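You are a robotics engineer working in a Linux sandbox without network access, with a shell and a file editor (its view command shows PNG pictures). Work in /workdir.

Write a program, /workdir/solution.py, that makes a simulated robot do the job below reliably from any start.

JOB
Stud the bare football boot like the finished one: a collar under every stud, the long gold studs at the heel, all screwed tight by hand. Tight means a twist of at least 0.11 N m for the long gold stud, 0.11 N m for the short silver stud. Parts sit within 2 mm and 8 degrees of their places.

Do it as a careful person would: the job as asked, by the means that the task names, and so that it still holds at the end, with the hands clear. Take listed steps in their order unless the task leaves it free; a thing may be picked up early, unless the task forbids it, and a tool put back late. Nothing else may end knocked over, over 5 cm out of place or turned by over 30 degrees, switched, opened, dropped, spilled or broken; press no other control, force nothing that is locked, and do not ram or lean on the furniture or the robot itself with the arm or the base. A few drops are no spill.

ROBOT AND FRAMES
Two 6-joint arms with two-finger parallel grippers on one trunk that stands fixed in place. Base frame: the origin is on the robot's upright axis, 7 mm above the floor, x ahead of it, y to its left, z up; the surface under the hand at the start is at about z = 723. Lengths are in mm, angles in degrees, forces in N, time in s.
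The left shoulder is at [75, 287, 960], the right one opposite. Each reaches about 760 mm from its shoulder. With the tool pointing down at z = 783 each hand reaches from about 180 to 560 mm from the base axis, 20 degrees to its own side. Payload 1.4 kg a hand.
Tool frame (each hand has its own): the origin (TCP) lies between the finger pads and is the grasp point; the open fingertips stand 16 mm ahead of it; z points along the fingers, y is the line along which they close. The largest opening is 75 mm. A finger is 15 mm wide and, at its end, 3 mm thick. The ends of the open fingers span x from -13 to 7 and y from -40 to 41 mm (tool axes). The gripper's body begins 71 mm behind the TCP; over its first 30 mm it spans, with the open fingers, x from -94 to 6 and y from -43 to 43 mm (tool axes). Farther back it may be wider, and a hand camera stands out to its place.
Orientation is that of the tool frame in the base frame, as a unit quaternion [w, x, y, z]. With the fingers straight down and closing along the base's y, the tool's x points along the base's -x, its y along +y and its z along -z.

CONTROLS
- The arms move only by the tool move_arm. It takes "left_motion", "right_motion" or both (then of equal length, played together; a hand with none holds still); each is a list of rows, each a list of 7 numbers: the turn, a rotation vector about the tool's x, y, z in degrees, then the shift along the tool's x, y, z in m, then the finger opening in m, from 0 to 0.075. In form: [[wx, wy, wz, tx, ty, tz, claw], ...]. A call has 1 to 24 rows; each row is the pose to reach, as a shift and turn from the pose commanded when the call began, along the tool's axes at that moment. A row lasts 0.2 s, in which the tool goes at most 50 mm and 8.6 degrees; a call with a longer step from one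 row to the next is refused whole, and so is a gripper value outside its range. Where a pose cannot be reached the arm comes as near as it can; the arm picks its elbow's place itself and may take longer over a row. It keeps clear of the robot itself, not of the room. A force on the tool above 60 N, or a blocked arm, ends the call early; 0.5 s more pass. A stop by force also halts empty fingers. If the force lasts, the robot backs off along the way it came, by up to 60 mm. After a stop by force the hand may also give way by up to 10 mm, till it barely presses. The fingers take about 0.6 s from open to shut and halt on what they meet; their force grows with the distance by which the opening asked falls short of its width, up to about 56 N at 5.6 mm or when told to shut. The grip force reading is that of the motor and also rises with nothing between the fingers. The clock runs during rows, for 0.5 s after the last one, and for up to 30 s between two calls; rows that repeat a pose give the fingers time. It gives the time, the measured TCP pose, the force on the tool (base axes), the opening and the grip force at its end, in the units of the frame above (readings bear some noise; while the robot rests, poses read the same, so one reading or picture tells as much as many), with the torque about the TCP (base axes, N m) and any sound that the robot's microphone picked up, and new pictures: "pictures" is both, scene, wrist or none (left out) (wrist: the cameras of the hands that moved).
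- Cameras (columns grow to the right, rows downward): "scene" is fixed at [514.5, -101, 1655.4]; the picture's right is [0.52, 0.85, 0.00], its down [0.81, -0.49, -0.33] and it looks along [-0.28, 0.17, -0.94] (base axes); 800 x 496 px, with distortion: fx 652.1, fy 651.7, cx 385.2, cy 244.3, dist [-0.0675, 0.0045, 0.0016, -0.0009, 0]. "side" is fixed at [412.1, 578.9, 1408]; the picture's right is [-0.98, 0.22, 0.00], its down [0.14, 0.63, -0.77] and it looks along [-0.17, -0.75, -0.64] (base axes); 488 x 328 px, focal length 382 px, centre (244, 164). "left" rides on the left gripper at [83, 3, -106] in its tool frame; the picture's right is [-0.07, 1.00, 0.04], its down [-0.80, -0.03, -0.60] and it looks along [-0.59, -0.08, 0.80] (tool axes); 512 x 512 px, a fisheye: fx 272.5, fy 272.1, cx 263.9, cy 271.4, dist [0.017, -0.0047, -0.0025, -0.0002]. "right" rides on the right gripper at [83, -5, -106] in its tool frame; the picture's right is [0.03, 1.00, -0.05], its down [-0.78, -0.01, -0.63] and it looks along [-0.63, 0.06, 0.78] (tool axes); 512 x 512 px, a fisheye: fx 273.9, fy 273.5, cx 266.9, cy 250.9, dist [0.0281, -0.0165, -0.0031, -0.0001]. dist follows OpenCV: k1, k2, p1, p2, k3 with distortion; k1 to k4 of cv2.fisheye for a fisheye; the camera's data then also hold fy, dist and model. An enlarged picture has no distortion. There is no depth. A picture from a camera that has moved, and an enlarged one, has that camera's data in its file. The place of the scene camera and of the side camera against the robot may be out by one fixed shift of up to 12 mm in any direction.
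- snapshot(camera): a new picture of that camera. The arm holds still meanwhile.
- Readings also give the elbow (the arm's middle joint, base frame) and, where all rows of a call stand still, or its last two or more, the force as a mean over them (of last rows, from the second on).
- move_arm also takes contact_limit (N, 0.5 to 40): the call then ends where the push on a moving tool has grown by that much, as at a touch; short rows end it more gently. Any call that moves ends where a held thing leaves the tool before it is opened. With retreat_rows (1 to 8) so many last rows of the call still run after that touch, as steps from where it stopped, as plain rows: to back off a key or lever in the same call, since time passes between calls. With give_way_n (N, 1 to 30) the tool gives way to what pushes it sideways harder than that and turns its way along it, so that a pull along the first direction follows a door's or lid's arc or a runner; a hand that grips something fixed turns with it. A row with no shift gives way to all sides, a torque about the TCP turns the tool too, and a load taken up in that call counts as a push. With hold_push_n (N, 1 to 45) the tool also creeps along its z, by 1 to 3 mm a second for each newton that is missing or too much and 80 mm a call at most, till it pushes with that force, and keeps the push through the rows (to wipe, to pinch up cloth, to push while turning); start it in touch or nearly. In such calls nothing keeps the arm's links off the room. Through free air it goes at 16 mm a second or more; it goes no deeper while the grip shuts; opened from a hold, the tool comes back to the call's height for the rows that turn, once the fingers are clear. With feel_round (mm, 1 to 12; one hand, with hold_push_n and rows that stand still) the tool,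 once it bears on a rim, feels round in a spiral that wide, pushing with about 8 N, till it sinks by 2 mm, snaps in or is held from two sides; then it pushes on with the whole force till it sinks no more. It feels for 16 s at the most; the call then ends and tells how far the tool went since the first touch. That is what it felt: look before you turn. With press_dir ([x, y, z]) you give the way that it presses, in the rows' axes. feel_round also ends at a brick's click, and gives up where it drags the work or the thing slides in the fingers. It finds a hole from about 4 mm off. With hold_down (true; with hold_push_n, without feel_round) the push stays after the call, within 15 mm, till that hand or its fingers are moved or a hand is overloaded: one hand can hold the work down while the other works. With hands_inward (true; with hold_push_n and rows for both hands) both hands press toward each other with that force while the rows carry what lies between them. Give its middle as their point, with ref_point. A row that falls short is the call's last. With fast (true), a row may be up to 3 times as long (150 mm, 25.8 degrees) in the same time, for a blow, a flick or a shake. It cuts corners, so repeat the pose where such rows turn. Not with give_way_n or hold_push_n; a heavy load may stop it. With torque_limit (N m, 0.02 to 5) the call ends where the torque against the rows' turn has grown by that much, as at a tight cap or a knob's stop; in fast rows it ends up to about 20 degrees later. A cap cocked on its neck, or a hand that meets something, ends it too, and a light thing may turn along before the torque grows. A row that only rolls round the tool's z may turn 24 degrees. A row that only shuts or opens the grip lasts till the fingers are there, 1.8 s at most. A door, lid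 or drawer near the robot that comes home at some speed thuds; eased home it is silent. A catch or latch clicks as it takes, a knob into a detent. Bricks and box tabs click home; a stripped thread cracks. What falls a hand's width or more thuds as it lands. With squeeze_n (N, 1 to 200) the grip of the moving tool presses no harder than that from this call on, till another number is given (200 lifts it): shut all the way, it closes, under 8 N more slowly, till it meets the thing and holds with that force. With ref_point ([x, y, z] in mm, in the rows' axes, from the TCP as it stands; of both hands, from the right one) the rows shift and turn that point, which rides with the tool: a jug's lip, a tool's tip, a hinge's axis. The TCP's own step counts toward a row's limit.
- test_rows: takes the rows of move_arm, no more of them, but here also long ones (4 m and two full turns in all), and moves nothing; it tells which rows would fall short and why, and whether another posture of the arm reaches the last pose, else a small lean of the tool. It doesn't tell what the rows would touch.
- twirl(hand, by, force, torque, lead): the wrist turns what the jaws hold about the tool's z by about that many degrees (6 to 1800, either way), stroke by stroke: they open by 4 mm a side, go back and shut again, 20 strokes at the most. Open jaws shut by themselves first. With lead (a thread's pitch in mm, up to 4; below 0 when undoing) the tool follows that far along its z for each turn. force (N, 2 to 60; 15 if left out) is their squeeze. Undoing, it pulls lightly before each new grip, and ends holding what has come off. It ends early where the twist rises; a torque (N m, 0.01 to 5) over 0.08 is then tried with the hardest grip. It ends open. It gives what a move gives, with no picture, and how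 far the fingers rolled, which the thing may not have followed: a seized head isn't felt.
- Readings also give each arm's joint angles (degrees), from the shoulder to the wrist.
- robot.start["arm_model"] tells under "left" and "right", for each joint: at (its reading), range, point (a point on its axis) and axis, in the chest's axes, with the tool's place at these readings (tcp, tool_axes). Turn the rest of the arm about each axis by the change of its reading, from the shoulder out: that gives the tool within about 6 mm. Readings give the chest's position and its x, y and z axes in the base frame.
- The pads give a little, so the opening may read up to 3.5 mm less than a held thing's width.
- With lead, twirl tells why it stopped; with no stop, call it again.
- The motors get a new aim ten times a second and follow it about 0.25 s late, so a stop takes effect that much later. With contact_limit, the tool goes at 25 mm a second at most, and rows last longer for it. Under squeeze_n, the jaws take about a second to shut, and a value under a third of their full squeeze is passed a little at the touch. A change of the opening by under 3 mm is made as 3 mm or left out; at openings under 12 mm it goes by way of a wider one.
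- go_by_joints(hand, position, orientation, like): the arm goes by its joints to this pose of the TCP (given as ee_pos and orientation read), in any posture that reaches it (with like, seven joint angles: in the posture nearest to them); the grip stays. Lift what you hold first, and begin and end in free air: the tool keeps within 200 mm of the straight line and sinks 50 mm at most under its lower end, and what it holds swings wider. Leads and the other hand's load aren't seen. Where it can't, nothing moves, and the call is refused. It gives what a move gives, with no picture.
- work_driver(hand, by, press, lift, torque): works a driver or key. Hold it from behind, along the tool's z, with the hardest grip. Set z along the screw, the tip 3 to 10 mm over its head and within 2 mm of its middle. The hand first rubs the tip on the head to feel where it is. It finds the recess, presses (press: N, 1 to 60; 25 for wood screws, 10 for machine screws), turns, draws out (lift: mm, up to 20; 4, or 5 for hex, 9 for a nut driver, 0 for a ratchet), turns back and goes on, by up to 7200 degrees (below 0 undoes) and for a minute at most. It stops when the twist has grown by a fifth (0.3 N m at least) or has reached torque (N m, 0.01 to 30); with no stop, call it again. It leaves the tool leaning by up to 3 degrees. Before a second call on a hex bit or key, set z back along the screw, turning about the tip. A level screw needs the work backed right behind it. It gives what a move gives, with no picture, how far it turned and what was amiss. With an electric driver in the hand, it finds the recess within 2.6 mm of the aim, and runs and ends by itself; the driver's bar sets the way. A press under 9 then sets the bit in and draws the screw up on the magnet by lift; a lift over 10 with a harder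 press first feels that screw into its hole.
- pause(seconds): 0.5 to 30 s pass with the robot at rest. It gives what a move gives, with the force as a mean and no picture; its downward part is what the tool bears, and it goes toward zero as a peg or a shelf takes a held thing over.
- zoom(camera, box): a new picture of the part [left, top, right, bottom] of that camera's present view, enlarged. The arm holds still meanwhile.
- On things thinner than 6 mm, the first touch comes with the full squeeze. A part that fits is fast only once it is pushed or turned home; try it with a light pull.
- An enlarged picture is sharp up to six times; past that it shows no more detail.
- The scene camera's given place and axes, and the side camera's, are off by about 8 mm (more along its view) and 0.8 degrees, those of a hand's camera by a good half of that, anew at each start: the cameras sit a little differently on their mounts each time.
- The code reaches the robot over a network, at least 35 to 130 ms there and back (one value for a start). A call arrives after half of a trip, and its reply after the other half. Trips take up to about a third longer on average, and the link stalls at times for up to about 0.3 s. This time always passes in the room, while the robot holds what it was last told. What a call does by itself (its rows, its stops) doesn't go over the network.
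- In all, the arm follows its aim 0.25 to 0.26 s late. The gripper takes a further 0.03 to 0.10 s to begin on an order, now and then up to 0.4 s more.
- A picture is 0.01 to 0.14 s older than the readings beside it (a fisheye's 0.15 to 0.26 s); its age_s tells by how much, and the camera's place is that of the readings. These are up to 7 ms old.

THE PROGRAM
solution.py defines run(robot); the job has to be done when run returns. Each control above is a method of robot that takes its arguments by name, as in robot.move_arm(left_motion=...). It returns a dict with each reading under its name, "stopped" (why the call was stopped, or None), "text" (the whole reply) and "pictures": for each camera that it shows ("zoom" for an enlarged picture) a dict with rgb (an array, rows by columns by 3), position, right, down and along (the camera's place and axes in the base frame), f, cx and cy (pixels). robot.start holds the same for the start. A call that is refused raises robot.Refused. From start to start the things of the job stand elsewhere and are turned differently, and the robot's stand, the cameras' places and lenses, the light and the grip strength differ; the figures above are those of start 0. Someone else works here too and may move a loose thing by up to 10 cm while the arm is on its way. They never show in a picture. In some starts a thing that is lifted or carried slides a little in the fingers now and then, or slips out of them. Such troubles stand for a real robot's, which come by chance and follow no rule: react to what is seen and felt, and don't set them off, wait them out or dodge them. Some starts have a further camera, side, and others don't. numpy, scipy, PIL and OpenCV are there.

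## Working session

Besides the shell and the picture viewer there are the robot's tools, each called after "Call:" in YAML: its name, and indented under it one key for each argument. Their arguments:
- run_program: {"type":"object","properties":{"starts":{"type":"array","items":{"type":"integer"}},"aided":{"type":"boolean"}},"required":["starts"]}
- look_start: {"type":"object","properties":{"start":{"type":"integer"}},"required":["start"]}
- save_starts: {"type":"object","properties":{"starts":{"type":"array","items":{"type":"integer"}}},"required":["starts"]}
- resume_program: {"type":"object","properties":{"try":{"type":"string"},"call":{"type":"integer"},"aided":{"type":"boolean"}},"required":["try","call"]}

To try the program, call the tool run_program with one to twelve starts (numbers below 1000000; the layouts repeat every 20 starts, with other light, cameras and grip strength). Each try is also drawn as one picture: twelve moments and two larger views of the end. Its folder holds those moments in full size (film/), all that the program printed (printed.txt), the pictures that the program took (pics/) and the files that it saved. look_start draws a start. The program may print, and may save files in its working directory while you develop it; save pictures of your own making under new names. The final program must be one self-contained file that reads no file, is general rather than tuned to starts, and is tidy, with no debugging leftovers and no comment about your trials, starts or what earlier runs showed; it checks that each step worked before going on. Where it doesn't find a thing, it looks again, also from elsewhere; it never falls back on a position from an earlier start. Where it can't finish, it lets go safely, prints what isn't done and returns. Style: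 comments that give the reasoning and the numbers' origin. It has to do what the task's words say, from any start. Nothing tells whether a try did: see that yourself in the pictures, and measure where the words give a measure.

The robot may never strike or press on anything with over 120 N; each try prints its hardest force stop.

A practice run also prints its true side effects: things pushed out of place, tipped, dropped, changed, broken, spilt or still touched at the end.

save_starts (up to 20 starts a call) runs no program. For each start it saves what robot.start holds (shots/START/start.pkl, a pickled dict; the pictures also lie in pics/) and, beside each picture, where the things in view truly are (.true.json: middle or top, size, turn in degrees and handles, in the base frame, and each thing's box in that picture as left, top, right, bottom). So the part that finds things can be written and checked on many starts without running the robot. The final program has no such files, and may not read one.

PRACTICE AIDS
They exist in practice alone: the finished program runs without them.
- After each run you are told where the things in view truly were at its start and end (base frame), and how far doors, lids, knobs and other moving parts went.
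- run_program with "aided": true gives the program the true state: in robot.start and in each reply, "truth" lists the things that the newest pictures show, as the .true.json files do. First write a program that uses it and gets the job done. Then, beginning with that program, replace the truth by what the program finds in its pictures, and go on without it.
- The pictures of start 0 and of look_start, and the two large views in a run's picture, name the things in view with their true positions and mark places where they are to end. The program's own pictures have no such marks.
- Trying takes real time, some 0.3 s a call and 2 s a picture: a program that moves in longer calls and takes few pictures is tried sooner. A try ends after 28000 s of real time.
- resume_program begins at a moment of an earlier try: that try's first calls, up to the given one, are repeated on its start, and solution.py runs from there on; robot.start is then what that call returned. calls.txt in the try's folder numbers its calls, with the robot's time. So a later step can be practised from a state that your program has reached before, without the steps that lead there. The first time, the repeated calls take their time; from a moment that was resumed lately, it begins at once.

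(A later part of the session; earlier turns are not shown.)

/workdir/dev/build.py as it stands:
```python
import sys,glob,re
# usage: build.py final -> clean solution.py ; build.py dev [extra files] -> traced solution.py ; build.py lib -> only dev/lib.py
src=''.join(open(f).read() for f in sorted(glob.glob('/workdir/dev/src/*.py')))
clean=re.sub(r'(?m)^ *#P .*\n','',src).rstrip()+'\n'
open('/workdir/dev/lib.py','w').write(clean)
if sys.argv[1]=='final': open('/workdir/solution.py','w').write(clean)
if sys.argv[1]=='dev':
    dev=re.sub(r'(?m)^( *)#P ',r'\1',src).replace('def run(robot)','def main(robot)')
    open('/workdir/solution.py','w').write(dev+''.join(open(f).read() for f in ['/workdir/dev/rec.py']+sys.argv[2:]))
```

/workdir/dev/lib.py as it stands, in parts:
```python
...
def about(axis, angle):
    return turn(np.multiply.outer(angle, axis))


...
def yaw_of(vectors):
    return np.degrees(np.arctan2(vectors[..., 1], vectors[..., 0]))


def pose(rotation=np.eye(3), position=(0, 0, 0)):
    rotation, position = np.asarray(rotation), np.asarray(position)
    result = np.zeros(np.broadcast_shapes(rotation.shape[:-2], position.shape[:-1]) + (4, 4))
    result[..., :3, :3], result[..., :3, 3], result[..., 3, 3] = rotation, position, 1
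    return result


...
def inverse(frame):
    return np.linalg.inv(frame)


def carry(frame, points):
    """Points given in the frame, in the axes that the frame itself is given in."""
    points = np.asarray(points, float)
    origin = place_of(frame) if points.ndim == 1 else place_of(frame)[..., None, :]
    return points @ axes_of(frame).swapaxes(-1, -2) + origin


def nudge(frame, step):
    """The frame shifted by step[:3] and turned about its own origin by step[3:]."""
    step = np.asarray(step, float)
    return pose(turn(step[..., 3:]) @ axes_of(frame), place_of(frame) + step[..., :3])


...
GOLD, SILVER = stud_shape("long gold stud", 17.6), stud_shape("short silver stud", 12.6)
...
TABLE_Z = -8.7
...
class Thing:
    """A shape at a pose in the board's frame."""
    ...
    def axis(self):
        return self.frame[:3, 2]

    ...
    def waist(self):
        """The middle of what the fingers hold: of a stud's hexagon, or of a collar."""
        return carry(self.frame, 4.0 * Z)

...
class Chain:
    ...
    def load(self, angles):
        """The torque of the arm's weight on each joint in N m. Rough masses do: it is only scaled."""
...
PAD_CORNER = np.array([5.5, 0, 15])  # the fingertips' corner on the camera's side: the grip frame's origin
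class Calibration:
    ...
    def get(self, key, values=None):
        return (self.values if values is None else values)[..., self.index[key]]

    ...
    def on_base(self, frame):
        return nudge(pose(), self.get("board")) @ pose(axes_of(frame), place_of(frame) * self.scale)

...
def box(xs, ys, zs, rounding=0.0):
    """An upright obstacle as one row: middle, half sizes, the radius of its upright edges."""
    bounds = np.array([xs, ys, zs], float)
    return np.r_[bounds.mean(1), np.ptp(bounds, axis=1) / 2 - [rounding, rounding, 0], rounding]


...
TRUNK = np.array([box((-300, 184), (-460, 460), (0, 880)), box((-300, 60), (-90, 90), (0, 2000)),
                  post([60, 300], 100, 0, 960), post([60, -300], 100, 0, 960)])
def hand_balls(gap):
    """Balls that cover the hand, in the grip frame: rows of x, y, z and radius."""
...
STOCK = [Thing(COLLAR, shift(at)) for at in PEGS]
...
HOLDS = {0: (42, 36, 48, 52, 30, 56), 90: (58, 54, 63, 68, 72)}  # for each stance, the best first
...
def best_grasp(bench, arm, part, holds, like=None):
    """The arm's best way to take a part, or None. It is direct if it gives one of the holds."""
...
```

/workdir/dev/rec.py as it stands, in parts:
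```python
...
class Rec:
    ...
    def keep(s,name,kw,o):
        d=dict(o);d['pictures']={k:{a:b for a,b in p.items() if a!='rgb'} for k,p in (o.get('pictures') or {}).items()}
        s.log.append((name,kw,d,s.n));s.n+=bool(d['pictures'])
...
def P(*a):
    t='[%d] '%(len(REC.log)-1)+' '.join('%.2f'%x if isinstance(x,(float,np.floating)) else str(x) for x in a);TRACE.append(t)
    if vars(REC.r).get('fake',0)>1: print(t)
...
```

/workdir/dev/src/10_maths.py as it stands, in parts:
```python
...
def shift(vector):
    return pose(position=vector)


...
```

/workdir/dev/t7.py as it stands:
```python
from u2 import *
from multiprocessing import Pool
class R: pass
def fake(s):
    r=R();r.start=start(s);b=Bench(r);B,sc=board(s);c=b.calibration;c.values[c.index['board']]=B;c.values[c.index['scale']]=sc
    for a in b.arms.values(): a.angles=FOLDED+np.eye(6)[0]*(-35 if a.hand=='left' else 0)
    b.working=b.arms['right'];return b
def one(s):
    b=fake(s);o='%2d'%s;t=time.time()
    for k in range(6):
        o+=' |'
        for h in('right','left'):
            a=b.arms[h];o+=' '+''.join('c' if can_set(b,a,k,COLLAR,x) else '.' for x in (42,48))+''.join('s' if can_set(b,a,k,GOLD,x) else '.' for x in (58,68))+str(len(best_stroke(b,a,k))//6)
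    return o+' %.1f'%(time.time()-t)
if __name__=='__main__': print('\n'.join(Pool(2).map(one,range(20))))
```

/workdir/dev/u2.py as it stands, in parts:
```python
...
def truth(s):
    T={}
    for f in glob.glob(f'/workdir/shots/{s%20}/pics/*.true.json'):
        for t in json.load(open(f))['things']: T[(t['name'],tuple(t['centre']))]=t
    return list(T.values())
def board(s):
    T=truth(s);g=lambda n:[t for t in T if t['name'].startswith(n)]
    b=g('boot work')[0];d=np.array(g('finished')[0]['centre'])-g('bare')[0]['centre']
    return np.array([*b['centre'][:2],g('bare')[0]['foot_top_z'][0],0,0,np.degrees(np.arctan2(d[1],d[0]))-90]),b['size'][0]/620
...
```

```bash
cd /workdir; dev/tr 017_start2 40 150 "look|settle"; echo; dev/tr 017_start2 150 2000 "look|settle|ran|closed.*True| off|fitted long|fitted short" | cut -c1-150
```

```text
[41] closed 12.83 24.20 [-.24 -.42 .49 .19 .68 .06]
[42] bring 0 long gold stud hold 57.69 run 9 corner [-2.09 . 13.97]
[46] held [45.7 39.7 39.7] [1.07 .05 .08 .26 .37] gap 12.83
[46] off [-7.09 1.09 31.31]
[49] held [40.2 34.17 34.6] [-.17 -.01 -.03 -.03 .32] gap 12.83
[49] off [-.74 .24 8.43]
[56] held [41.2 35.02 35.02] [. .01 -. -.01 .02] gap 12.83
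[56] off [.08 -.05 7.81]
[56] fitted collar 26.70 [-.04 -.07 -.41] [.46 .02] free [-.13 -.07 -.39]
[57] down [.33 -.02 -.55]
[58] turned [.61 .91 -1.59] 11.14
[59] pull [.6 -.71 1.48 .06 -.03 -.17] 11.14
[59] stroke 13 42.00 87.71
[64] fitted long g 51.90 [.14 -.22 12.4] [1.22 -.18] free [.68 -.23 12.28]
[70] closed 11.54 height 12.40 True
[71] ran [-.28 1.12 -.42 .38 -.07 .13] 11.54 .09
[82] closed 11.54 height 12.13 True
[83] ran [-1.3 1.67 -1.3 .4 .51 .62] 11.54 .03
[91] closed 11.54 height 11.86 True
[92] ran [-.26 1.31 -1.09 .16 .24 .33] 11.54 .07
[99] closed 11.54 height 11.60 True
[100] ran [-.4 1.25 -.82 .13 .39 .54] 11.54 .07
[105] fitted long g 53.00 [.35 -.37 11.39] [1.15 -.16] free [1.21 -.38 11.22]
[111] closed 11.54 height 11.39 True
[112] ran [-.76 1.52 .09 .27 .25 .55] 11.54 .07
[122] closed 11.54 height 11.13 True
[123] ran [-.81 1.49 -.89 .18 .61 .57] 11.54 .05
[130] closed 11.54 height 10.86 True
[131] ran [-.57 1.48 -.55 .4 .5 .54] 11.54 .09
[142] closed 11.54 height 10.59 True
[143] ran [-.59 1.42 -.89 .29 .49 .62] 11.54 .07
[148] fitted long g 53.95 [.26 -.1 10.29] [.8 -.04] free [.66 -.1 10.2]

[206] closed 11.14 height 8.74 False
[230] tighten None [(0.07, np.float64(11.1)), (0.1, np.float64(11.1)), (0.07, np.float64(11.1)), (0.08, np.float64(11.1)), (0.09, np.float64(11.1)), (
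[237] closed 11.14 height 8.74 False
[261] tighten None [(0.09, np.float64(11.1)), (0.09, np.float64(11.1)), (0.1, np.float64(11.1)), (0.11, np.float64(11.1)), (0.09, np.float64(11.1)), (
[267] closed 11.14 height 8.74 False
[287] tighten .28 [(0.15, np.float64(11.1)), (0.2, np.float64(11.1)), (0.23, np.float64(11.1)), (0.33, np.float64(11.1)), (0.33, np.float64(11.1)), (0
[290] STEP 3 long gold stud time 962.00
[290] grasp right long gold stud [-120.52 -98.07 6.03] cost 124.60 gap 29 yaw 137.68 tilt 30.00 False
[295] examine long gold stud 50.25 [-.62 .13 -.48] [.93 -.38 -.] [.92 -.38 -.]
[305] closed 12.83 24.00 [.47 -.02 .5 .15 -.11 1.01]
[306] resting -59.98 30.02 63 2 right [58, 54, 63, 68, 72]
[306] aside [-35. -260. 2.45] 100.00
[315] grasp right long gold stud [-37.44 -256.88 7.13] cost 4.92 gap 29 yaw -80.16 tilt -32.00 True
[319] examine long gold stud 53.55 [-.12 1.86 -1.31] [.17 -.99 -.] [.19 -.98 -.01]
[334] closed 12.83 25.00 [.96 -.09 -.01 .18 -.84 .78]
[335] bring 3 long gold stud hold 57.98 run 12 corner [-1.58 . 13.88]
[339] held [43.05 37.32 36.59] [1.09 .05 .07 .46 .35] gap 12.83
[342] held [39.45 38.63 31.92] [.15 -.02 -.07 .05 .17] gap 12.83
[347] held [44.25 38.59 38.04] [-.26 .03 .06 -.05 .04] gap 12.83
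[351] held [42.05 35.74 35.74] [.02 -.02 -.04 . .19] gap 12.83
[351] fitted collar 27.75 [-.02 .01 -.47] [.62 -.2] free [.05 .01 -.48]
[352] down [.26 .14 -.68]
[353] turned [-.47 1.01 -1.03] 12.83
[354] pull [.02 -.24 1.51 .14 .2 -.1] 12.83
[354] stroke 19 36.00 131.08
[479] closed 11.14 height 8.63 False
[515] tighten None [(0.09, np.float64(11.1)), (0.12, np.float64(11.1)), (0.13, np.float64(11.1)), (0.14, np.float64(11.1)), (0.22, np.float64(11.1)), 
[522] closed 11.54 height 8.63 False
[525] tighten .21 [(0.3, np.float64(11.5)), (0.28, np.float64(11.8)), (0.28, np.float64(12.1))] 3 .09
[528] STEP 1 short silver stud time 1384.00
[528] grasp right short silver stud [-82.25 -147.47 15.96] cost 3.27 gap 29 yaw 110.00 tilt 42.00 True
[532] examine short silver stud 46.55 [-.24 .11 -.02] [.03 -.01 1.] [-. .01 1.]
[544] closed 12.53 17.40 [.03 .58 .37 -.34 .3 -.47]
[546] bring 1 short silver stud hold 42.37 run 16 corner [.46 . 14.38]
[549] held [34.35 32.3 27.37] [.61 -.01 .23 -.43 -.99] gap 11.14
[552] held [39.35 34.3 34.17] [-.32 .01 .01 .01 .11] gap 11.14
[560] held [37.5 31.88 31.75] [.42 . -. .04 -.35] gap 11.14
[564] held [37. 32.17 31.2] [-.03 -. -. .01 -.01] gap 11.14
[564] fitted collar 23.85 [-.05 .22 -.56] [.67 -.04] free [-.05 .22 -.56]
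[565] down [.09 .54 -.67]
[566] turned [-.92 1.87 -1.19] 11.14
[567] pull [.34 -.59 1.49 -.03 -.08 -.11] 11.14
[567] stroke 13 42.00 73.14
[708] closed 11.14 height 8.77 False
[732] tighten None [(0.1, np.float64(11.1)), (0.09, np.float64(11.1)), (0.14, np.float64(11.1)), (0.1, np.float64(11.1)), (0.08, np.float64(11.1)), (0
[739] closed 11.14 height 8.77 False
[761] tighten .25 [(0.12, np.float64(11.1)), (0.17, np.float64(11.1)), (0.24, np.float64(11.1)), (0.24, np.float64(11.1)), (0.3, np.float64(11.1)), (0
[764] STEP 2 short silver stud time 1788.20
[764] grasp right short silver stud [-120.85 -25.39 6.05] cost 119.37 gap 33 yaw 147.33 tilt 30.00 False
[769] examine short silver stud 47.45 [-.24 -.08 -.1] [-.98 .22 -.02] [-.97 .23 .]
[782] closed 14.52 20.80 [.1 .31 .3 .03 -.09 -.32]
[783] resting 119.94 29.94 64 3 right [58, 54, 63]
[783] aside [-35. -60. 2.25] 100.00
[790] grasp right short silver stud [-36.43 -58.07 7.93] cost 2.50 gap 29 yaw 99.72 tilt -32.00 True
[793] examine short silver stud 24.55 [-.79 .03 -2.06] [-.17 .99 .] [-.41 .91 -.01]
[793] grasp right short silver stud [-37.22 -58.04 5.88] cost 8.23 gap 29 yaw 114.27 tilt -27.00 True
[796] examine short silver stud 49.05 [.11 .34 .15] [-.41 .91 -.01] [-.41 .91 .04]
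[814] closed 12.83 20.90 [.12 .88 .23 -.16 -.19 .57]
[815] bring 2 short silver stud hold 62.78 run 15 corner [-.8 . 14.35]
[819] held [46.55 39.57 41.48] [.03 -.02 .04 2.41 .1] gap 12.83
[822] held [39.55 33.62 33.62] [-.37 .03 .05 . -.01] gap 12.83
[831] held [39.2 33.32 24.48] [.11 -.03 -.02 .06 .01] gap 12.83
[843] held [38.7 32.9 23.21] [.06 -.02 -.03 -.03 .05] gap 12.83
[848] held [43.55 36.59 36.59] [-.26 .04 .05 .06 -.06] gap 12.83
[860] held [39.05 32.77 26.61] [.11 -.01 -.01 .02 .04] gap 12.83
[873] held [42.05 35.02 35.45] [-.09 -. .01 -.01 -.01] gap 12.83
[877] fitted collar 35.25 [-.01 .03 -.52] [.34 -.37] free [-1.27 .02 -.44]
[878] down [-.11 -.41 -.93]
[879] turned [-.1 .49 -1.42] 12.53
[880] pull [-.61 -.64 1.47 -.42 .83 .1] 11.14
[880] stroke 13 42.00 66.79
[1004] closed 11.14 height 8.89 False
[1028] tighten None [(0.13, np.float64(11.1)), (0.11, np.float64(11.1)), (0.11, np.float64(11.1)), (0.11, np.float64(11.1)), (0.11, np.float64(11.1)),
[1034] closed 11.14 height 8.89 False
[1058] tighten None [(0.11, np.float64(11.1)), (0.1, np.float64(11.1)), (0.09, np.float64(11.1)), (0.08, np.float64(11.1)), (0.12, np.float64(11.1)), 
[1064] closed 11.14 height 8.89 False
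[1088] tighten None [(0.13, np.float64(11.1)), (0.09, np.float64(11.1)), (0.06, np.float64(11.1)), (0.09, np.float64(11.1)), (0.07, np.float64(11.1)),
[1094] closed 11.14 height 8.89 False
[1110] tighten .29 [(0.15, np.float64(11.1)), (0.21, np.float64(11.1)), (0.23, np.float64(11.1)), (0.29, np.float64(11.1)), (0.31, np.float64(11.1)), 
[1113] STEP 4 short silver stud time 2309.20
[1113] grasp right short silver stud [-129.07 -223.7 6.07] cost 138.45 gap 25 yaw -45.42 tilt -22.00 False
[1118] examine short silver stud 28.35 [-.47 -.42 -.03] [.9 -.43 .01] [.9 -.43 .01]
[1118] SETBACK no hand can get at a short silver stud
```

```bash
cd /workdir && ls -la --time-style=full-iso runs/017_start2 runs/014_start2 runs/015_start2| grep -v "^d" | cut -c25-100; ls -la --time-style=full-iso runs/017_start2/pics | sed -n '4p;100p;$p' | cut -c25-100; nproc; uptime; dev/py - <<'EOF'
import pickle,collections
L=pickle.load(open('runs/017_start2/log.pkl','rb'))
print(collections.Counter(n for n,*_ in L))
t=[o.get('time') for n,kw,o,_ in L]
for k in range(71,93): print(k,L[k][0],len(L[k][1].get('right_motion',[])),t[k],L[k][2].get('right_grip_width'),end=' | ')
EOF
```

```text
t   19471 1970-01-01 00:00:00.000000000 +0000 calls.txt
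t 1206479 1970-01-01 00:00:00.000000000 +0000 film.png
t 1178568 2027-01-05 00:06:31.436857639 +0000 log.pkl
t     904 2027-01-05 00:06:31.420857638 +0000 printed.txt
t  105207 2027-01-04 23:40:17.475025670 +0000 solution.py
t   20779 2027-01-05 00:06:31.440911854 +0000 trace.txt



t   12205 1970-01-01 00:00:00.000000000 +0000 calls.txt
t 1249993 1970-01-01 00:00:00.000000000 +0000 film.png
t  205470 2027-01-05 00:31:11.471594047 +0000 log.pkl
t     124 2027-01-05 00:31:11.468911733 +0000 printed.txt
t  133257 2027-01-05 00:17:48.806042460 +0000 solution.py
t    3052 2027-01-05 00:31:11.474183497 +0000 trace.txt



t   33277 1970-01-01 00:00:00.000000000 +0000 calls.txt
t 1220830 1970-01-01 00:00:00.000000000 +0000 film.png
t 2331826 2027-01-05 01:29:17.865039158 +0000 log.pkl
t     349 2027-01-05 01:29:17.853039157 +0000 printed.txt
t  133478 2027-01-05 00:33:15.897946351 +0000 solution.py
t   26137 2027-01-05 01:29:17.867918292 +0000 trace.txt
    277 1970-01-01 00:00:00.000000000 +0000 1032_right.json
    273 1970-01-01 00:00:00.000000000 +0000 1332_right.json
 297875 1970-01-01 00:00:00.000000000 +0000 975_zoom.png
2
 01:32:36 up  5:03,  0 users,  load average: 0.00, 0.00, 0.00
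Counter({'move_arm': 976, 'snapshot': 71, 'zoom': 71, 'start': 1})
71 move_arm 21 603.4 11.6 | 72 move_arm 4 604.9 30.6 | 73 move_arm 15 608.5 30.6 | 74 move_arm 15 612.1 30.6 | 75 move_arm 2 613.1 30.6 | 76 move_arm 2 614.2 30.6 | 77 move_arm 2 615.2 30.6 | 78 move_arm 2 616.2 30.6 | 79 move_arm 2 617.4 30.6 | 80 move_arm 4 618.8 12.6 | 81 move_arm 4 620.3 11.6 | 82 move_arm 4 621.7 11.6 | 83 move_arm 21 626.5 11.6 | 84 move_arm 4 627.9 30.6 | 85 move_arm 15 631.6 30.6 | 86 move_arm 15 635.2 30.6 | 87 move_arm 2 636.2 30.6 | 88 move_arm 2 637.2 30.6 | 89 move_arm 4 638.6 12.6 | 90 move_arm 4 640.1 11.6 | 91 move_arm 4 641.5 11.6 | 92 move_arm 21 646.3 11.6 | 
```

```bash
cd /workdir && for d in runs/013*; do echo $d $(stat -c %y $d/solution.py | cut -c12-19) $(stat -c %y $d/log.pkl | cut -c12-19) $(tail -1 $d/calls.txt); done; for d in runs/012*; do echo $d $(stat -c %y $d/solution.py | cut -c12-19) $(stat -c %y $d/log.pkl | cut -c12-19) $(tail -1 $d/calls.txt); done; dev/tr 017_start2 354 530 "look|closed" | cut -c1-200 | head -50; dev/tr 017_start2 819 878 "held"
```

```text
runs/013_start12 22:58:24 22:59:58 48 56.5 s zoom
runs/013_start13 22:58:23 23:00:20 58 73.8 s zoom
runs/013_start18 22:59:08 23:00:45 52 65.9 s zoom
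runs/013_start3 22:58:10 23:00:18 62 80.3 s zoom
runs/013_start4 22:58:23 22:59:58 48 57.2 s zoom
runs/013_start6 22:59:05 23:00:38 49 64.3 s zoom
runs/012_start2 22:36:03 22:54:02 491 659.5 s move_arm
[354] pull [.02 -.24 1.51 .14 .2 -.1] 12.83
[354] stroke 19 36.00 131.08
[359] fitted long g 52.95 [-.03 -. 12.53] [2.27 -.35] free [.13 -. 12.48]
[362] settle 3 [-.23 -.25 -.44 .36 -.22 -.8]
[367] ran [-1.6 .9 -.35 .37 .58 .46] 11.54 .04
[376] settle 6 [-.06 -.09 -.91 .17 .02 -.93]
[380] ran [-1.36 1.29 1.88 .27 .39 .49] 11.54 .07
[385] settle 2 [.42 -.71 .56 -.25 .14 -.92]
[390] ran [-1.53 .64 -1.33 .45 .48 .36] 11.54 .07
[395] fitted long g 51.15 [.02 -.03 11.29] [2.18 -.42] free [.26 -.03 11.2]
[396] settle 1 [.56 -.67 -.25 .05 -.14 -.85]
[400] ran [-1.17 .75 -.25 .39 .27 .42] 11.54 .07
[405] settle 2 [-.84 -.59 -.53 -.07 -.07 -.73]
[409] ran [-.64 .68 .29 -.09 .44 .52] 11.54 .04
[413] settle 1 [.01 -.1 .05 .29 .02 -.81]
[418] ran [-1.5 1.49 -.66 .12 .66 .53] 11.54 .07
[423] fitted long g 50.65 [.02 -.06 10.19] [2.13 -.44] free [.24 -.06 10.11]
[428] settle 5 [-.45 -.68 .74 -.07 .79 -.1]
[432] ran [-.72 1.04 -1.05 .14 .75 .36] 11.54 .04
[438] settle 3 [.27 -.64 -.81 -.03 -.08 -.45]
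[443] ran [-1.28 1.19 -.1 .35 .45 .48] 11.54 .06
[448] fitted long g 50.50 [-.12 -.07 9.49] [2.01 -.29] free [-.09 -.07 9.48]
[451] settle 3 [.75 -.24 -.01 -.33 .06 .27]
[456] ran [-1.6 1.11 -.84 .22 .56 .42] 11.54 .07
[461] fitted long g 51.65 [-.11 -.05 9.09] [1.89 -.38] free [-.08 -.05 9.08]
[462] settle 1 [.54 -.02 .61 -.46 .05 -.09]
[466] ran [-.93 .83 -.75 .26 .53 .33] 11.54 .06
[471] fitted long g 46.25 [-.18 -.11 8.63] [2.49 -.33] free [-.22 -.11 8.64]
[477] settle 6 [.28 -.29 -.87 .42 .16 -1.54]
[515] tighten None [(0.09, np.float64(11.1)), (0.12, np.float64(11.1)), (0.13, np.float64(11.1)), (0.14, np.float64(11.1)), (0.22, np.float64(11.1)), (0.22, np.float64(11
[520] settle 2 [.2 .57 .25 -.22 -.05 -.32]
[525] tighten .21 [(0.3, np.float64(11.5)), (0.28, np.float64(11.8)), (0.28, np.float64(12.1))] 3 .09
[528] fitted long g 44.75 [-.11 -.05 8.19] [2.7 .03] free [.13 -.05 8.12]
[528] STEP 1 short silver stud time 1384.00
[528] grasp right short silver stud [-82.25 -147.47 15.96] cost 3.27 gap 29 yaw 110.00 tilt 42.00 True
[819] look 8 of 3 [.71 -1.07 .05 -.15 -.11 -.2]
[819] off [-5.22 4.81 36.9]
[822] look 5 of 3 [-.06 -.14 -.05 -.12 -.08 -.02]
[822] off [.67 .39 5.52]
[829] settle 7 [-.08 -.02 1.01 .36 -.3 -.32]
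[831] look 5 of 3 [-.02 .25 .16 -.17 -.17 .08]
[831] off [.33 .17 6.15]
[841] settle 10 [-.13 -.04 -.5 .15 -.25 .39]
[843] look 5 of 3 [.82 -.99 .25 -.28 -.26 -.13]
[843] off [-.02 -1.28 7.9]
[846] settle 3 [-.13 .04 1.94 -.46 -.63 .72]
[848] look 6 of 2 [.16 -.57 -.13 -.12 -.09 .02]
[848] off [-.4 -.53 4.95]
[858] settle 10 [-.09 -.2 .35 -.56 -.3 .79]
[860] look 6 of 3 [.52 -.7 .19 -.14 -.16 -.04]
[860] off [.01 -.67 6.95]
[871] settle 11 [-.12 .03 -.17 -.47 -.21 .74]
[873] look 6 of 3 [.37 -.71 .02 -.19 -.18 .02]
[873] off [-.23 -.83 7.26]
[877] settle 4 [.05 .11 .18 -1.62 -.06 1.32]
[877] fitted collar 35.25 [-.01 .03 -.52] [.34 -.37] free [-1.27 .02 -.44]
[878] down [-.11 -.41 -.93]
```

```bash
cd /workdir && cat > dev/t8.py <<'EOF'
from t7 import *
import lib
def studs(s):
    B,sc=board(s);Bi=inverse(nudge(pose(),B));out=[]
    for t in truth(s):
        if not t['name'].endswith('stud'): continue
        sh=GOLD if 'gold' in t['name'] else SILVER;R=about(Z,t['yaw']-90-B[5])@about(Y,t['tilt']);c=carry(Bi,t['centre'])/sc
        p=Thing(sh,pose(R,c-R@sh.middle))
        if t['tilt']==90: p.frame[2,3]=6.05+(0 if c[2]>2 else TABLE_Z)
        out.append((p,t['centre']))
    return out
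def one(s):
    b=fake(s);S=studs(s);b.loose+=[p for p,_ in S];o=''
    for p,c in S+[(p,carry(b.calibration.on_base(pose()),p.waist)) for p in STOCK]:
        g=[best_grasp(b,b.arms[h],p,HOLDS[0]+HOLDS[90]) for h in('right','left')]
        if not any(x and x.cost<135 for x in g): o+='%2d %s %s base %s axis %.0f lean %.0f  %s\n'%(s,p.shape.name[:6],p.waist.round(),np.round(c[:2]),yaw_of(p.axis),np.degrees(np.arccos(p.axis[2])),[x and round(x.cost) for x in g])
    return o+('' if len(S)==6 else f'{s}: {len(S)} studs\n')
if __name__=='__main__':
    if len(sys.argv)>1: lib.TRUNK[0]=box((-300,float(sys.argv[1])),(-460,460),(0,float(sys.argv[2])))
    print(''.join(Pool(2).map(one,range(20))))
EOF
python3 dev/build.py lib; time timeout 550 dev/py dev/t8.py; cat dev/e7.py | head -30; grep -rh "out of reach\|fall short\|robot itself" runs/*/printed.txt runs/*/trace.txt | cut -c1-220 | head -8
```

```text
 0 long g [-107. -110.    6.] base [311. -54.] axis -80 lean 90  [None, None]
 0 long g [-114. -230.    6.] base [ 288. -174.] axis -131 lean 90  [None, None]
 2 short  [-124. -273.    6.] base [ 226. -269.] axis -179 lean 90  [None, None]
 4 long g [ -56. -223.    6.] base [ 395. -296.] axis -97 lean 90  [None, None]
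 4 short  [-150.  -80.   -2.] base [ 328. -146.] axis -172 lean 110  [None, None]
 7 long g [ -58. -107.    6.] base [ 395. -105.] axis -60 lean 90  [None, None]
 7 short  [ -58. -174.    6.] base [ 402. -170.] axis -56 lean 90  [None, None]
 8 long g [-104.  -88.    6.] base [307. -70.] axis -74 lean 90  [None, None]
 9 short  [ -12. -156.    6.] base [ 353. -278.] axis 2 lean 90  [138, None]
13 short  [ -59. -160.    6.] base [ 495. -124.] axis 180 lean 90  [None, None]
17 long g [-107.  -84.    6.] base [315.  10.] axis -89 lean 90  [None, None]
19 short  [  -1. -164.    6.] base [543. -80.] axis 73 lean 90  [141, 143]

def main(robot):
    b=Bench(robot);b.begin();arm=b.arms['right'];b.park(b.arms['left']);rng=b.random;out=[]
    while len(out)<260:
        y=rng.uniform(-480,250);z=rng.uniform(735,1000);R=attitude(np.degrees(np.arctan2(y+300,300))+rng.uniform(-105,105),rng.uniform(-40,65))
        T=pose(R,np.c_[np.arange(420,130,-13.),np.full(23,y),np.full(23,z)]);q=arm.chain.solve(T);ok=((q>arm.chain.low+2)&(q<arm.chain.high-2)).all(1)
        T=T[ok]
        if len(T)<8: continue
        D=inverse(arm.aim)@T;rows=np.c_[turn_of(axes_of(D)),place_of(D)/1000,np.full(len(D),.03)]
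        r=robot.test_rows(right_motion=rows.tolist());out.append((T,q[ok],r['text']))
    pickle.dump(out,open('keep.pkl','wb'))
right hand out of reach, approached as far as the arm can: row 5 (row 5: joint 4 at its end (1 is at the shoulder); short by 8.0 mm and 0.0 degrees)
   ! None ["left hand out of reach, approached as far as the arm can: row 13 (row 13: the arm can't take that pose from this posture; short by 24.0 mm and 3.0 degrees)", 'the right forearm leant on something, up to 8 N',
   ! None ['right hand out of reach, approached as far as the arm can: row 12 (row 12: the arm would meet the other arm; short by 5.0 mm and 1.0 degrees)', 'hardest press of base, trunk or arm so far: 45 N']
real	0m51.359s
user	1m36.739s
sys	0m0.465s
```

```bash
cd /workdir && ls runs/*/keep.pkl; timeout 500 dev/py - <<'EOF'
from u2 import *
import re,collections
f=[f for f in glob.glob('runs/0[01]*_start2/keep.pkl')][0];D=pickle.load(open(f,'rb'));print(f,len(D))
print(D[0][2][:400]);
print(collections.Counter(re.sub(r'[\d.]+','',m) for _,_,t in D for m in re.findall(r'row \d+: ([^;)]*)',t)))
import matplotlib
EOF
for s in 2 9; do dev/py -c "
from u2 import *
print([ (t['name'][:5],t['centre'][:2]) for t in truth($s) if t['name'].endswith('stud')])"; done; dev/py -c "
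from u2 import *
print(sorted((t['centre'][0],t['centre'][1],s) for s in range(20) for t in truth(s) if 'stud' in t['name'])[:14])"
```

```text
runs/010_start2/keep.pkl
runs/013_start12/keep.pkl
runs/013_start13/keep.pkl
runs/013_start18/keep.pkl
runs/013_start3/keep.pkl
runs/013_start4/keep.pkl
runs/013_start6/keep.pkl
runs/010_start2/keep.pkl 260
right hand would fall short: row 18, 19, 20, 21, 22, 23 (row 18: the arm would meet the robot's body; short by 8.0 mm and 0.0 degrees; no clear posture reaches the last pose from here)
Counter({"the arm would meet the robot's body": 156, 'the arm would meet the other arm': 4, 'joint  at its end ( is at the shoulder': 1})
[('long ', [261.0, -97.0]), ('long ', [340.0, -226.0]), ('short', [278.0, -26.0]), ('short', [289.0, -153.0]), ('short', [226.0, -218.0]), ('short', [226.0, -269.0])]
[('long ', [331.0, -224.0]), ('long ', [317.0, -380.0]), ('short', [282.0, -134.0]), ('short', [353.0, -278.0]), ('short', [238.0, -306.0]), ('short', [302.0, -414.0])]
[(226.0, -269.0, 2), (226.0, -218.0, 2), (235.0, 11.0, 1), (238.0, -306.0, 9), (246.0, -31.0, 8), (248.0, 44.0, 17), (261.0, -97.0, 2), (264.0, 34.0, 11), (271.0, -46.0, 7), (278.0, -132.0, 1), (278.0, -26.0, 2), (280.0, 140.0, 8), (281.0, -96.0, 9), (282.0, -134.0, 9)]Traceback (most recent call last):
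  File "<stdin>", line 6, in <module>
ModuleNotFoundError: No module named 'matplotlib'
```

```bash
cd /workdir && cat > dev/t9.py <<'EOF'
from u2 import *
import re
D=pickle.load(open('runs/010_start2/keep.pkl','rb'));B=[];FREE=[]
for T,q,t in D:
    m=re.search(r"row (\d+): the arm would meet the robot's body; short by ([\d.]+)",t)
    if m and int(m[1])>1: B.append(shift([float(m[2]),0,0])@T[int(m[1])-1]);FREE+=list(T[:int(m[1])-1])
    elif 'short' not in t: FREE+=list(T)
B=np.array(B);FREE=np.array(FREE)
if __name__=='__main__':
    G=B@shift(PAD_CORNER);cam=carry(G,[87,0,-133.]);H=hand_balls(30);body=H[H[:,2]==-100];P=carry(G,body[:,:3]);k=P[:,:,0].argmin(1);bp=P[np.arange(len(P)),k]
    yaw=(yaw_of(G[:,:3,1])+90)%360-180;tilt=np.degrees(np.arcsin(-G[:,2,0]))
    for i in np.argsort(cam[:,2]):
        if G[i,2,3]<830 and G[i,1,3]>-400: print('tip',G[i,:3,3].round().astype(int),'yaw %d tilt %d'%(yaw[i],tilt[i]),'cam',cam[i].round().astype(int),'body',bp[i].round().astype(int)[[0,2]])
EOF
dev/py dev/t9.py | sed 's/  */ /g'
```

```text
tip [211 -30 749] yaw 119 tilt 60 cam [ 288 -169 738] body [201 873]
tip [ 275 -111 728] yaw -37 tilt 52 cam [150 -14 739] body [196 798]
tip [250 -65 727] yaw 50 tilt 49 cam [ 150 -187 746] body [178 800]
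tip [ 254 -366 744] yaw 36 tilt 50 cam [ 127 -460 762] body [177 817]
tip [298 46 766] yaw 26 tilt 55 cam [156 -26 770] body [214 833]
tip [ 242 -320 729] yaw -69 tilt 41 cam [ 189 -176 772] body [189 812]
tip [208 127 768] yaw 128 tilt 53 cam [306 3 777] body [197 897]
tip [329 -40 760] yaw 12 tilt 50 cam [175 -74 779] body [253 834]
tip [231 167 743] yaw 100 tilt 42 cam [259 15 782] body [196 876]
tip [ 226 -120 784] yaw 92 tilt 56 cam [ 234 -279 783] body [191 911]
tip [ 282 -286 762] yaw 46 tilt 48 cam [ 173 -399 785] body [210 837]
tip [200 208 808] yaw 131 tilt 61 cam [304 88 796] body [203 933]
tip [ 228 -243 769] yaw 89 tilt 45 cam [ 226 -398 801] body [191 848]
tip [ 307 -232 719] yaw 9 tilt 23 cam [ 175 -253 806] body [272 815]
tip [231 93 721] yaw 77 tilt 22 cam [202 -35 811] body [190 818]
tip [313 173 732] yaw -5 tilt 26 cam [176 187 811] body [275 827]
tip [331 48 795] yaw -15 tilt 50 cam [179 90 813] body [254 868]
tip [325 48 759] yaw 3 tilt 36 cam [176 39 813] body [272 846]
tip [332 62 792] yaw -9 tilt 49 cam [176 87 813] body [259 867]
tip [245 12 779] yaw 61 tilt 43 cam [ 172 -124 815] body [185 859]
tip [ 309 -148 798] yaw 32 tilt 49 cam [ 175 -232 818] body [232 872]
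tip [332 87 803] yaw 3 tilt 50 cam [174 76 820] body [260 876]
tip [275 55 789] yaw 47 tilt 42 cam [172 -58 829] body [209 871]
tip [ 238 -130 807] yaw 77 tilt 48 cam [ 204 -283 830] body [188 882]
tip [318 35 781] yaw -26 tilt 38 cam [182 102 831] body [254 867]
tip [329 139 788] yaw 2 tilt 41 cam [176 132 831] body [270 872]
tip [243 43 723] yaw 103 tilt 13 cam [270 -70 832] body [195 841]
tip [302 -34 739] yaw -11 tilt 20 cam [177 -8 833] body [272 837]
tip [203 191 829] yaw 125 tilt 54 cam [295 62 836] body [191 958]
tip [313 187 760] yaw 7 tilt 27 cam [175 167 837] body [272 854]
tip [ 253 -211 731] yaw 114 tilt 14 cam [ 301 -318 837] body [196 850]
tip [257 -98 743] yaw 135 tilt 19 cam [ 347 -188 838] body [198 866]
tip [ 331 -139 810] yaw -5 tilt 46 cam [ 175 -125 838] body [264 887]
tip [224 29 771] yaw 146 tilt 30 cam [343 -49 842] body [184 901]
tip [268 108 725] yaw 27 tilt 9 cam [172 58 842] body [247 826]
tip [244 126 724] yaw 100 tilt 1 cam [261 37 854] body [193 826]
tip [ 251 -305 726] yaw 32 tilt 3 cam [ 172 -356 854] body [237 827]
tip [314 147 785] yaw -19 tilt 30 cam [179 194 856] body [264 877]
tip [ 305 -360 797] yaw 26 tilt 34 cam [ 174 -425 859] body [248 887]
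tip [ 300 -144 795] yaw -29 tilt 33 cam [173 -73 860] body [244 886]
tip [299 86 771] yaw 9 tilt 22 cam [169 65 861] body [266 868]
tip [284 134 721] yaw 137 tilt -4 cam [340 83 861] body [189 813]
tip [262 115 755] yaw 131 tilt 14 cam [339 26 862] body [196 874]
tip [ 218 -377 734] yaw 55 tilt 1 cam [ 167 -452 864] body [193 834]
tip [ 233 -185 772] yaw -64 tilt 20 cam [178 -68 865] body [190 869]
tip [245 66 733] yaw 2 tilt -1 cam [161 63 868] body [258 833]
tip [228 104 784] yaw -38 tilt 23 cam [124 187 872] body [183 880]
tip [203 63 743] yaw 35 tilt 1 cam [129 11 873] body [190 843]
tip [ 221 -196 796] yaw 116 tilt 27 cam [ 284 -320 874] body [175 925]
tip [213 27 806] yaw -20 tilt 30 cam [ 79 77 876] body [162 898]
tip [ 243 -231 725] yaw 104 tilt -14 cam [ 256 -279 876] body [180 799]
tip [187 71 741] yaw 25 tilt -5 cam [121 39 882] body [191 839]
tip [183 -28 727] yaw -40 tilt -23 cam [161 -10 884] body [198 814]
tip [227 149 791] yaw 92 tilt 19 cam [233 23 887] body [189 914]
tip [225 154 803] yaw 58 tilt 22 cam [156 43 893] body [180 900]
tip [159 221 734] yaw -31 tilt -37 cam [168 215 893] body [199 807]
tip [221 183 798] yaw 43 tilt 19 cam [129 97 894] body [180 896]
tip [ 193 -389 795] yaw 1 tilt 18 cam [ 69 -392 895] body [173 894]
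tip [211 19 826] yaw 44 tilt 30 cam [110 -81 896] body [157 918]
tip [ 151 -389 744] yaw -9 tilt -22 cam [ 123 -384 900] body [194 831]
tip [ 226 -240 784] yaw 59 tilt 9 cam [ 170 -333 900] body [192 885]
tip [229 61 764] yaw 90 tilt -2 cam [230 -19 901] body [192 860]
tip [241 -34 745] yaw 99 tilt -27 cam [244 -51 903] body [185 794]
tip [ 218 -397 785] yaw 46 tilt 7 cam [ 147 -472 906] body [191 886]
tip [153 -67 750] yaw 15 tilt -32 cam [150 -67 909] body [204 828]
tip [ 173 -399 798] yaw -16 tilt 12 cam [ 64 -368 909] body [154 898]
tip [216 15 817] yaw 62 tilt 19 cam [157 -97 914] body [174 915]
tip [202 197 830] yaw 34 tilt 24 cam [ 92 121 915] body [157 926]
tip [173 195 759] yaw -31 tilt -32 cam [172 196 918] body [209 837]
tip [222 9 804] yaw 90 tilt 8 cam [223 -97 923] body [186 915]
tip [216 143 814] yaw 70 tilt 12 cam [178 35 924] body [179 914]
tip [ 194 -254 772] yaw 46 tilt -19 cam [ 168 -281 927] body [199 863]
tip [ 281 -124 775] yaw 121 tilt -19 cam [ 302 -157 929] body [190 841]
tip [ 193 -262 783] yaw 39 tilt -12 cam [ 150 -298 931] body [196 878]
tip [ 259 -170 799] yaw 124 tilt -1 cam [ 306 -239 935] body [179 897]
tip [ 194 -226 778] yaw 57 tilt -39 cam [ 203 -211 936] body [203 847]
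tip [ 235 -250 819] yaw 8 tilt 9 cam [ 128 -265 936] body [225 920]
tip [ 168 -125 778] yaw -18 tilt -35 cam [ 175 -127 937] body [221 852]
tip [ 226 -300 786] yaw 83 tilt -16 cam [ 220 -346 938] body [195 879]
tip [183 -3 780] yaw -33 tilt -26 cam [169 6 938] body [210 864]
tip [ 234 -105 783] yaw 92 tilt -22 cam [ 235 -136 939] body [192 843]
tip [ 213 -106 824] yaw 94 tilt 8 cam [ 221 -212 942] body [172 936]
tip [208 -68 806] yaw 58 tilt -4 cam [ 168 -133 945] body [188 905]
tip [177 130 791] yaw -18 tilt -19 cam [141 142 946] body [208 882]
tip [214 -27 801] yaw 70 tilt -13 cam [196 -77 951] body [192 896]
tip [284 31 806] yaw 130 tilt -12 cam [320 -13 954] body [188 885]
tip [199 -4 798] yaw -52 tilt -38 cam [207 -15 956] body [213 869]
tip [ 220 -289 820] yaw 95 tilt -3 cam [ 228 -368 957] body [174 915]
tip [ 205 -315 816] yaw -62 tilt -10 cam [ 177 -260 962] body [187 912]
tip [ 199 -261 820] yaw 49 tilt -6 cam [ 153 -315 962] body [187 918]
tip [ 263 -225 810] yaw 108 tilt -19 cam [ 276 -261 964] body [192 876]
tip [ 192 -379 819] yaw -40 tilt -14 cam [ 153 -346 969] body [196 913]
tip [ 262 -249 815] yaw 108 tilt -22 cam [ 271 -276 972] body [191 874]
tip [173 118 827] yaw 11 tilt -10 cam [114 106 974] body [196 923]
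tip [ 199 -165 828] yaw -53 tilt -28 cam [ 191 -154 987] body [204 911]
```

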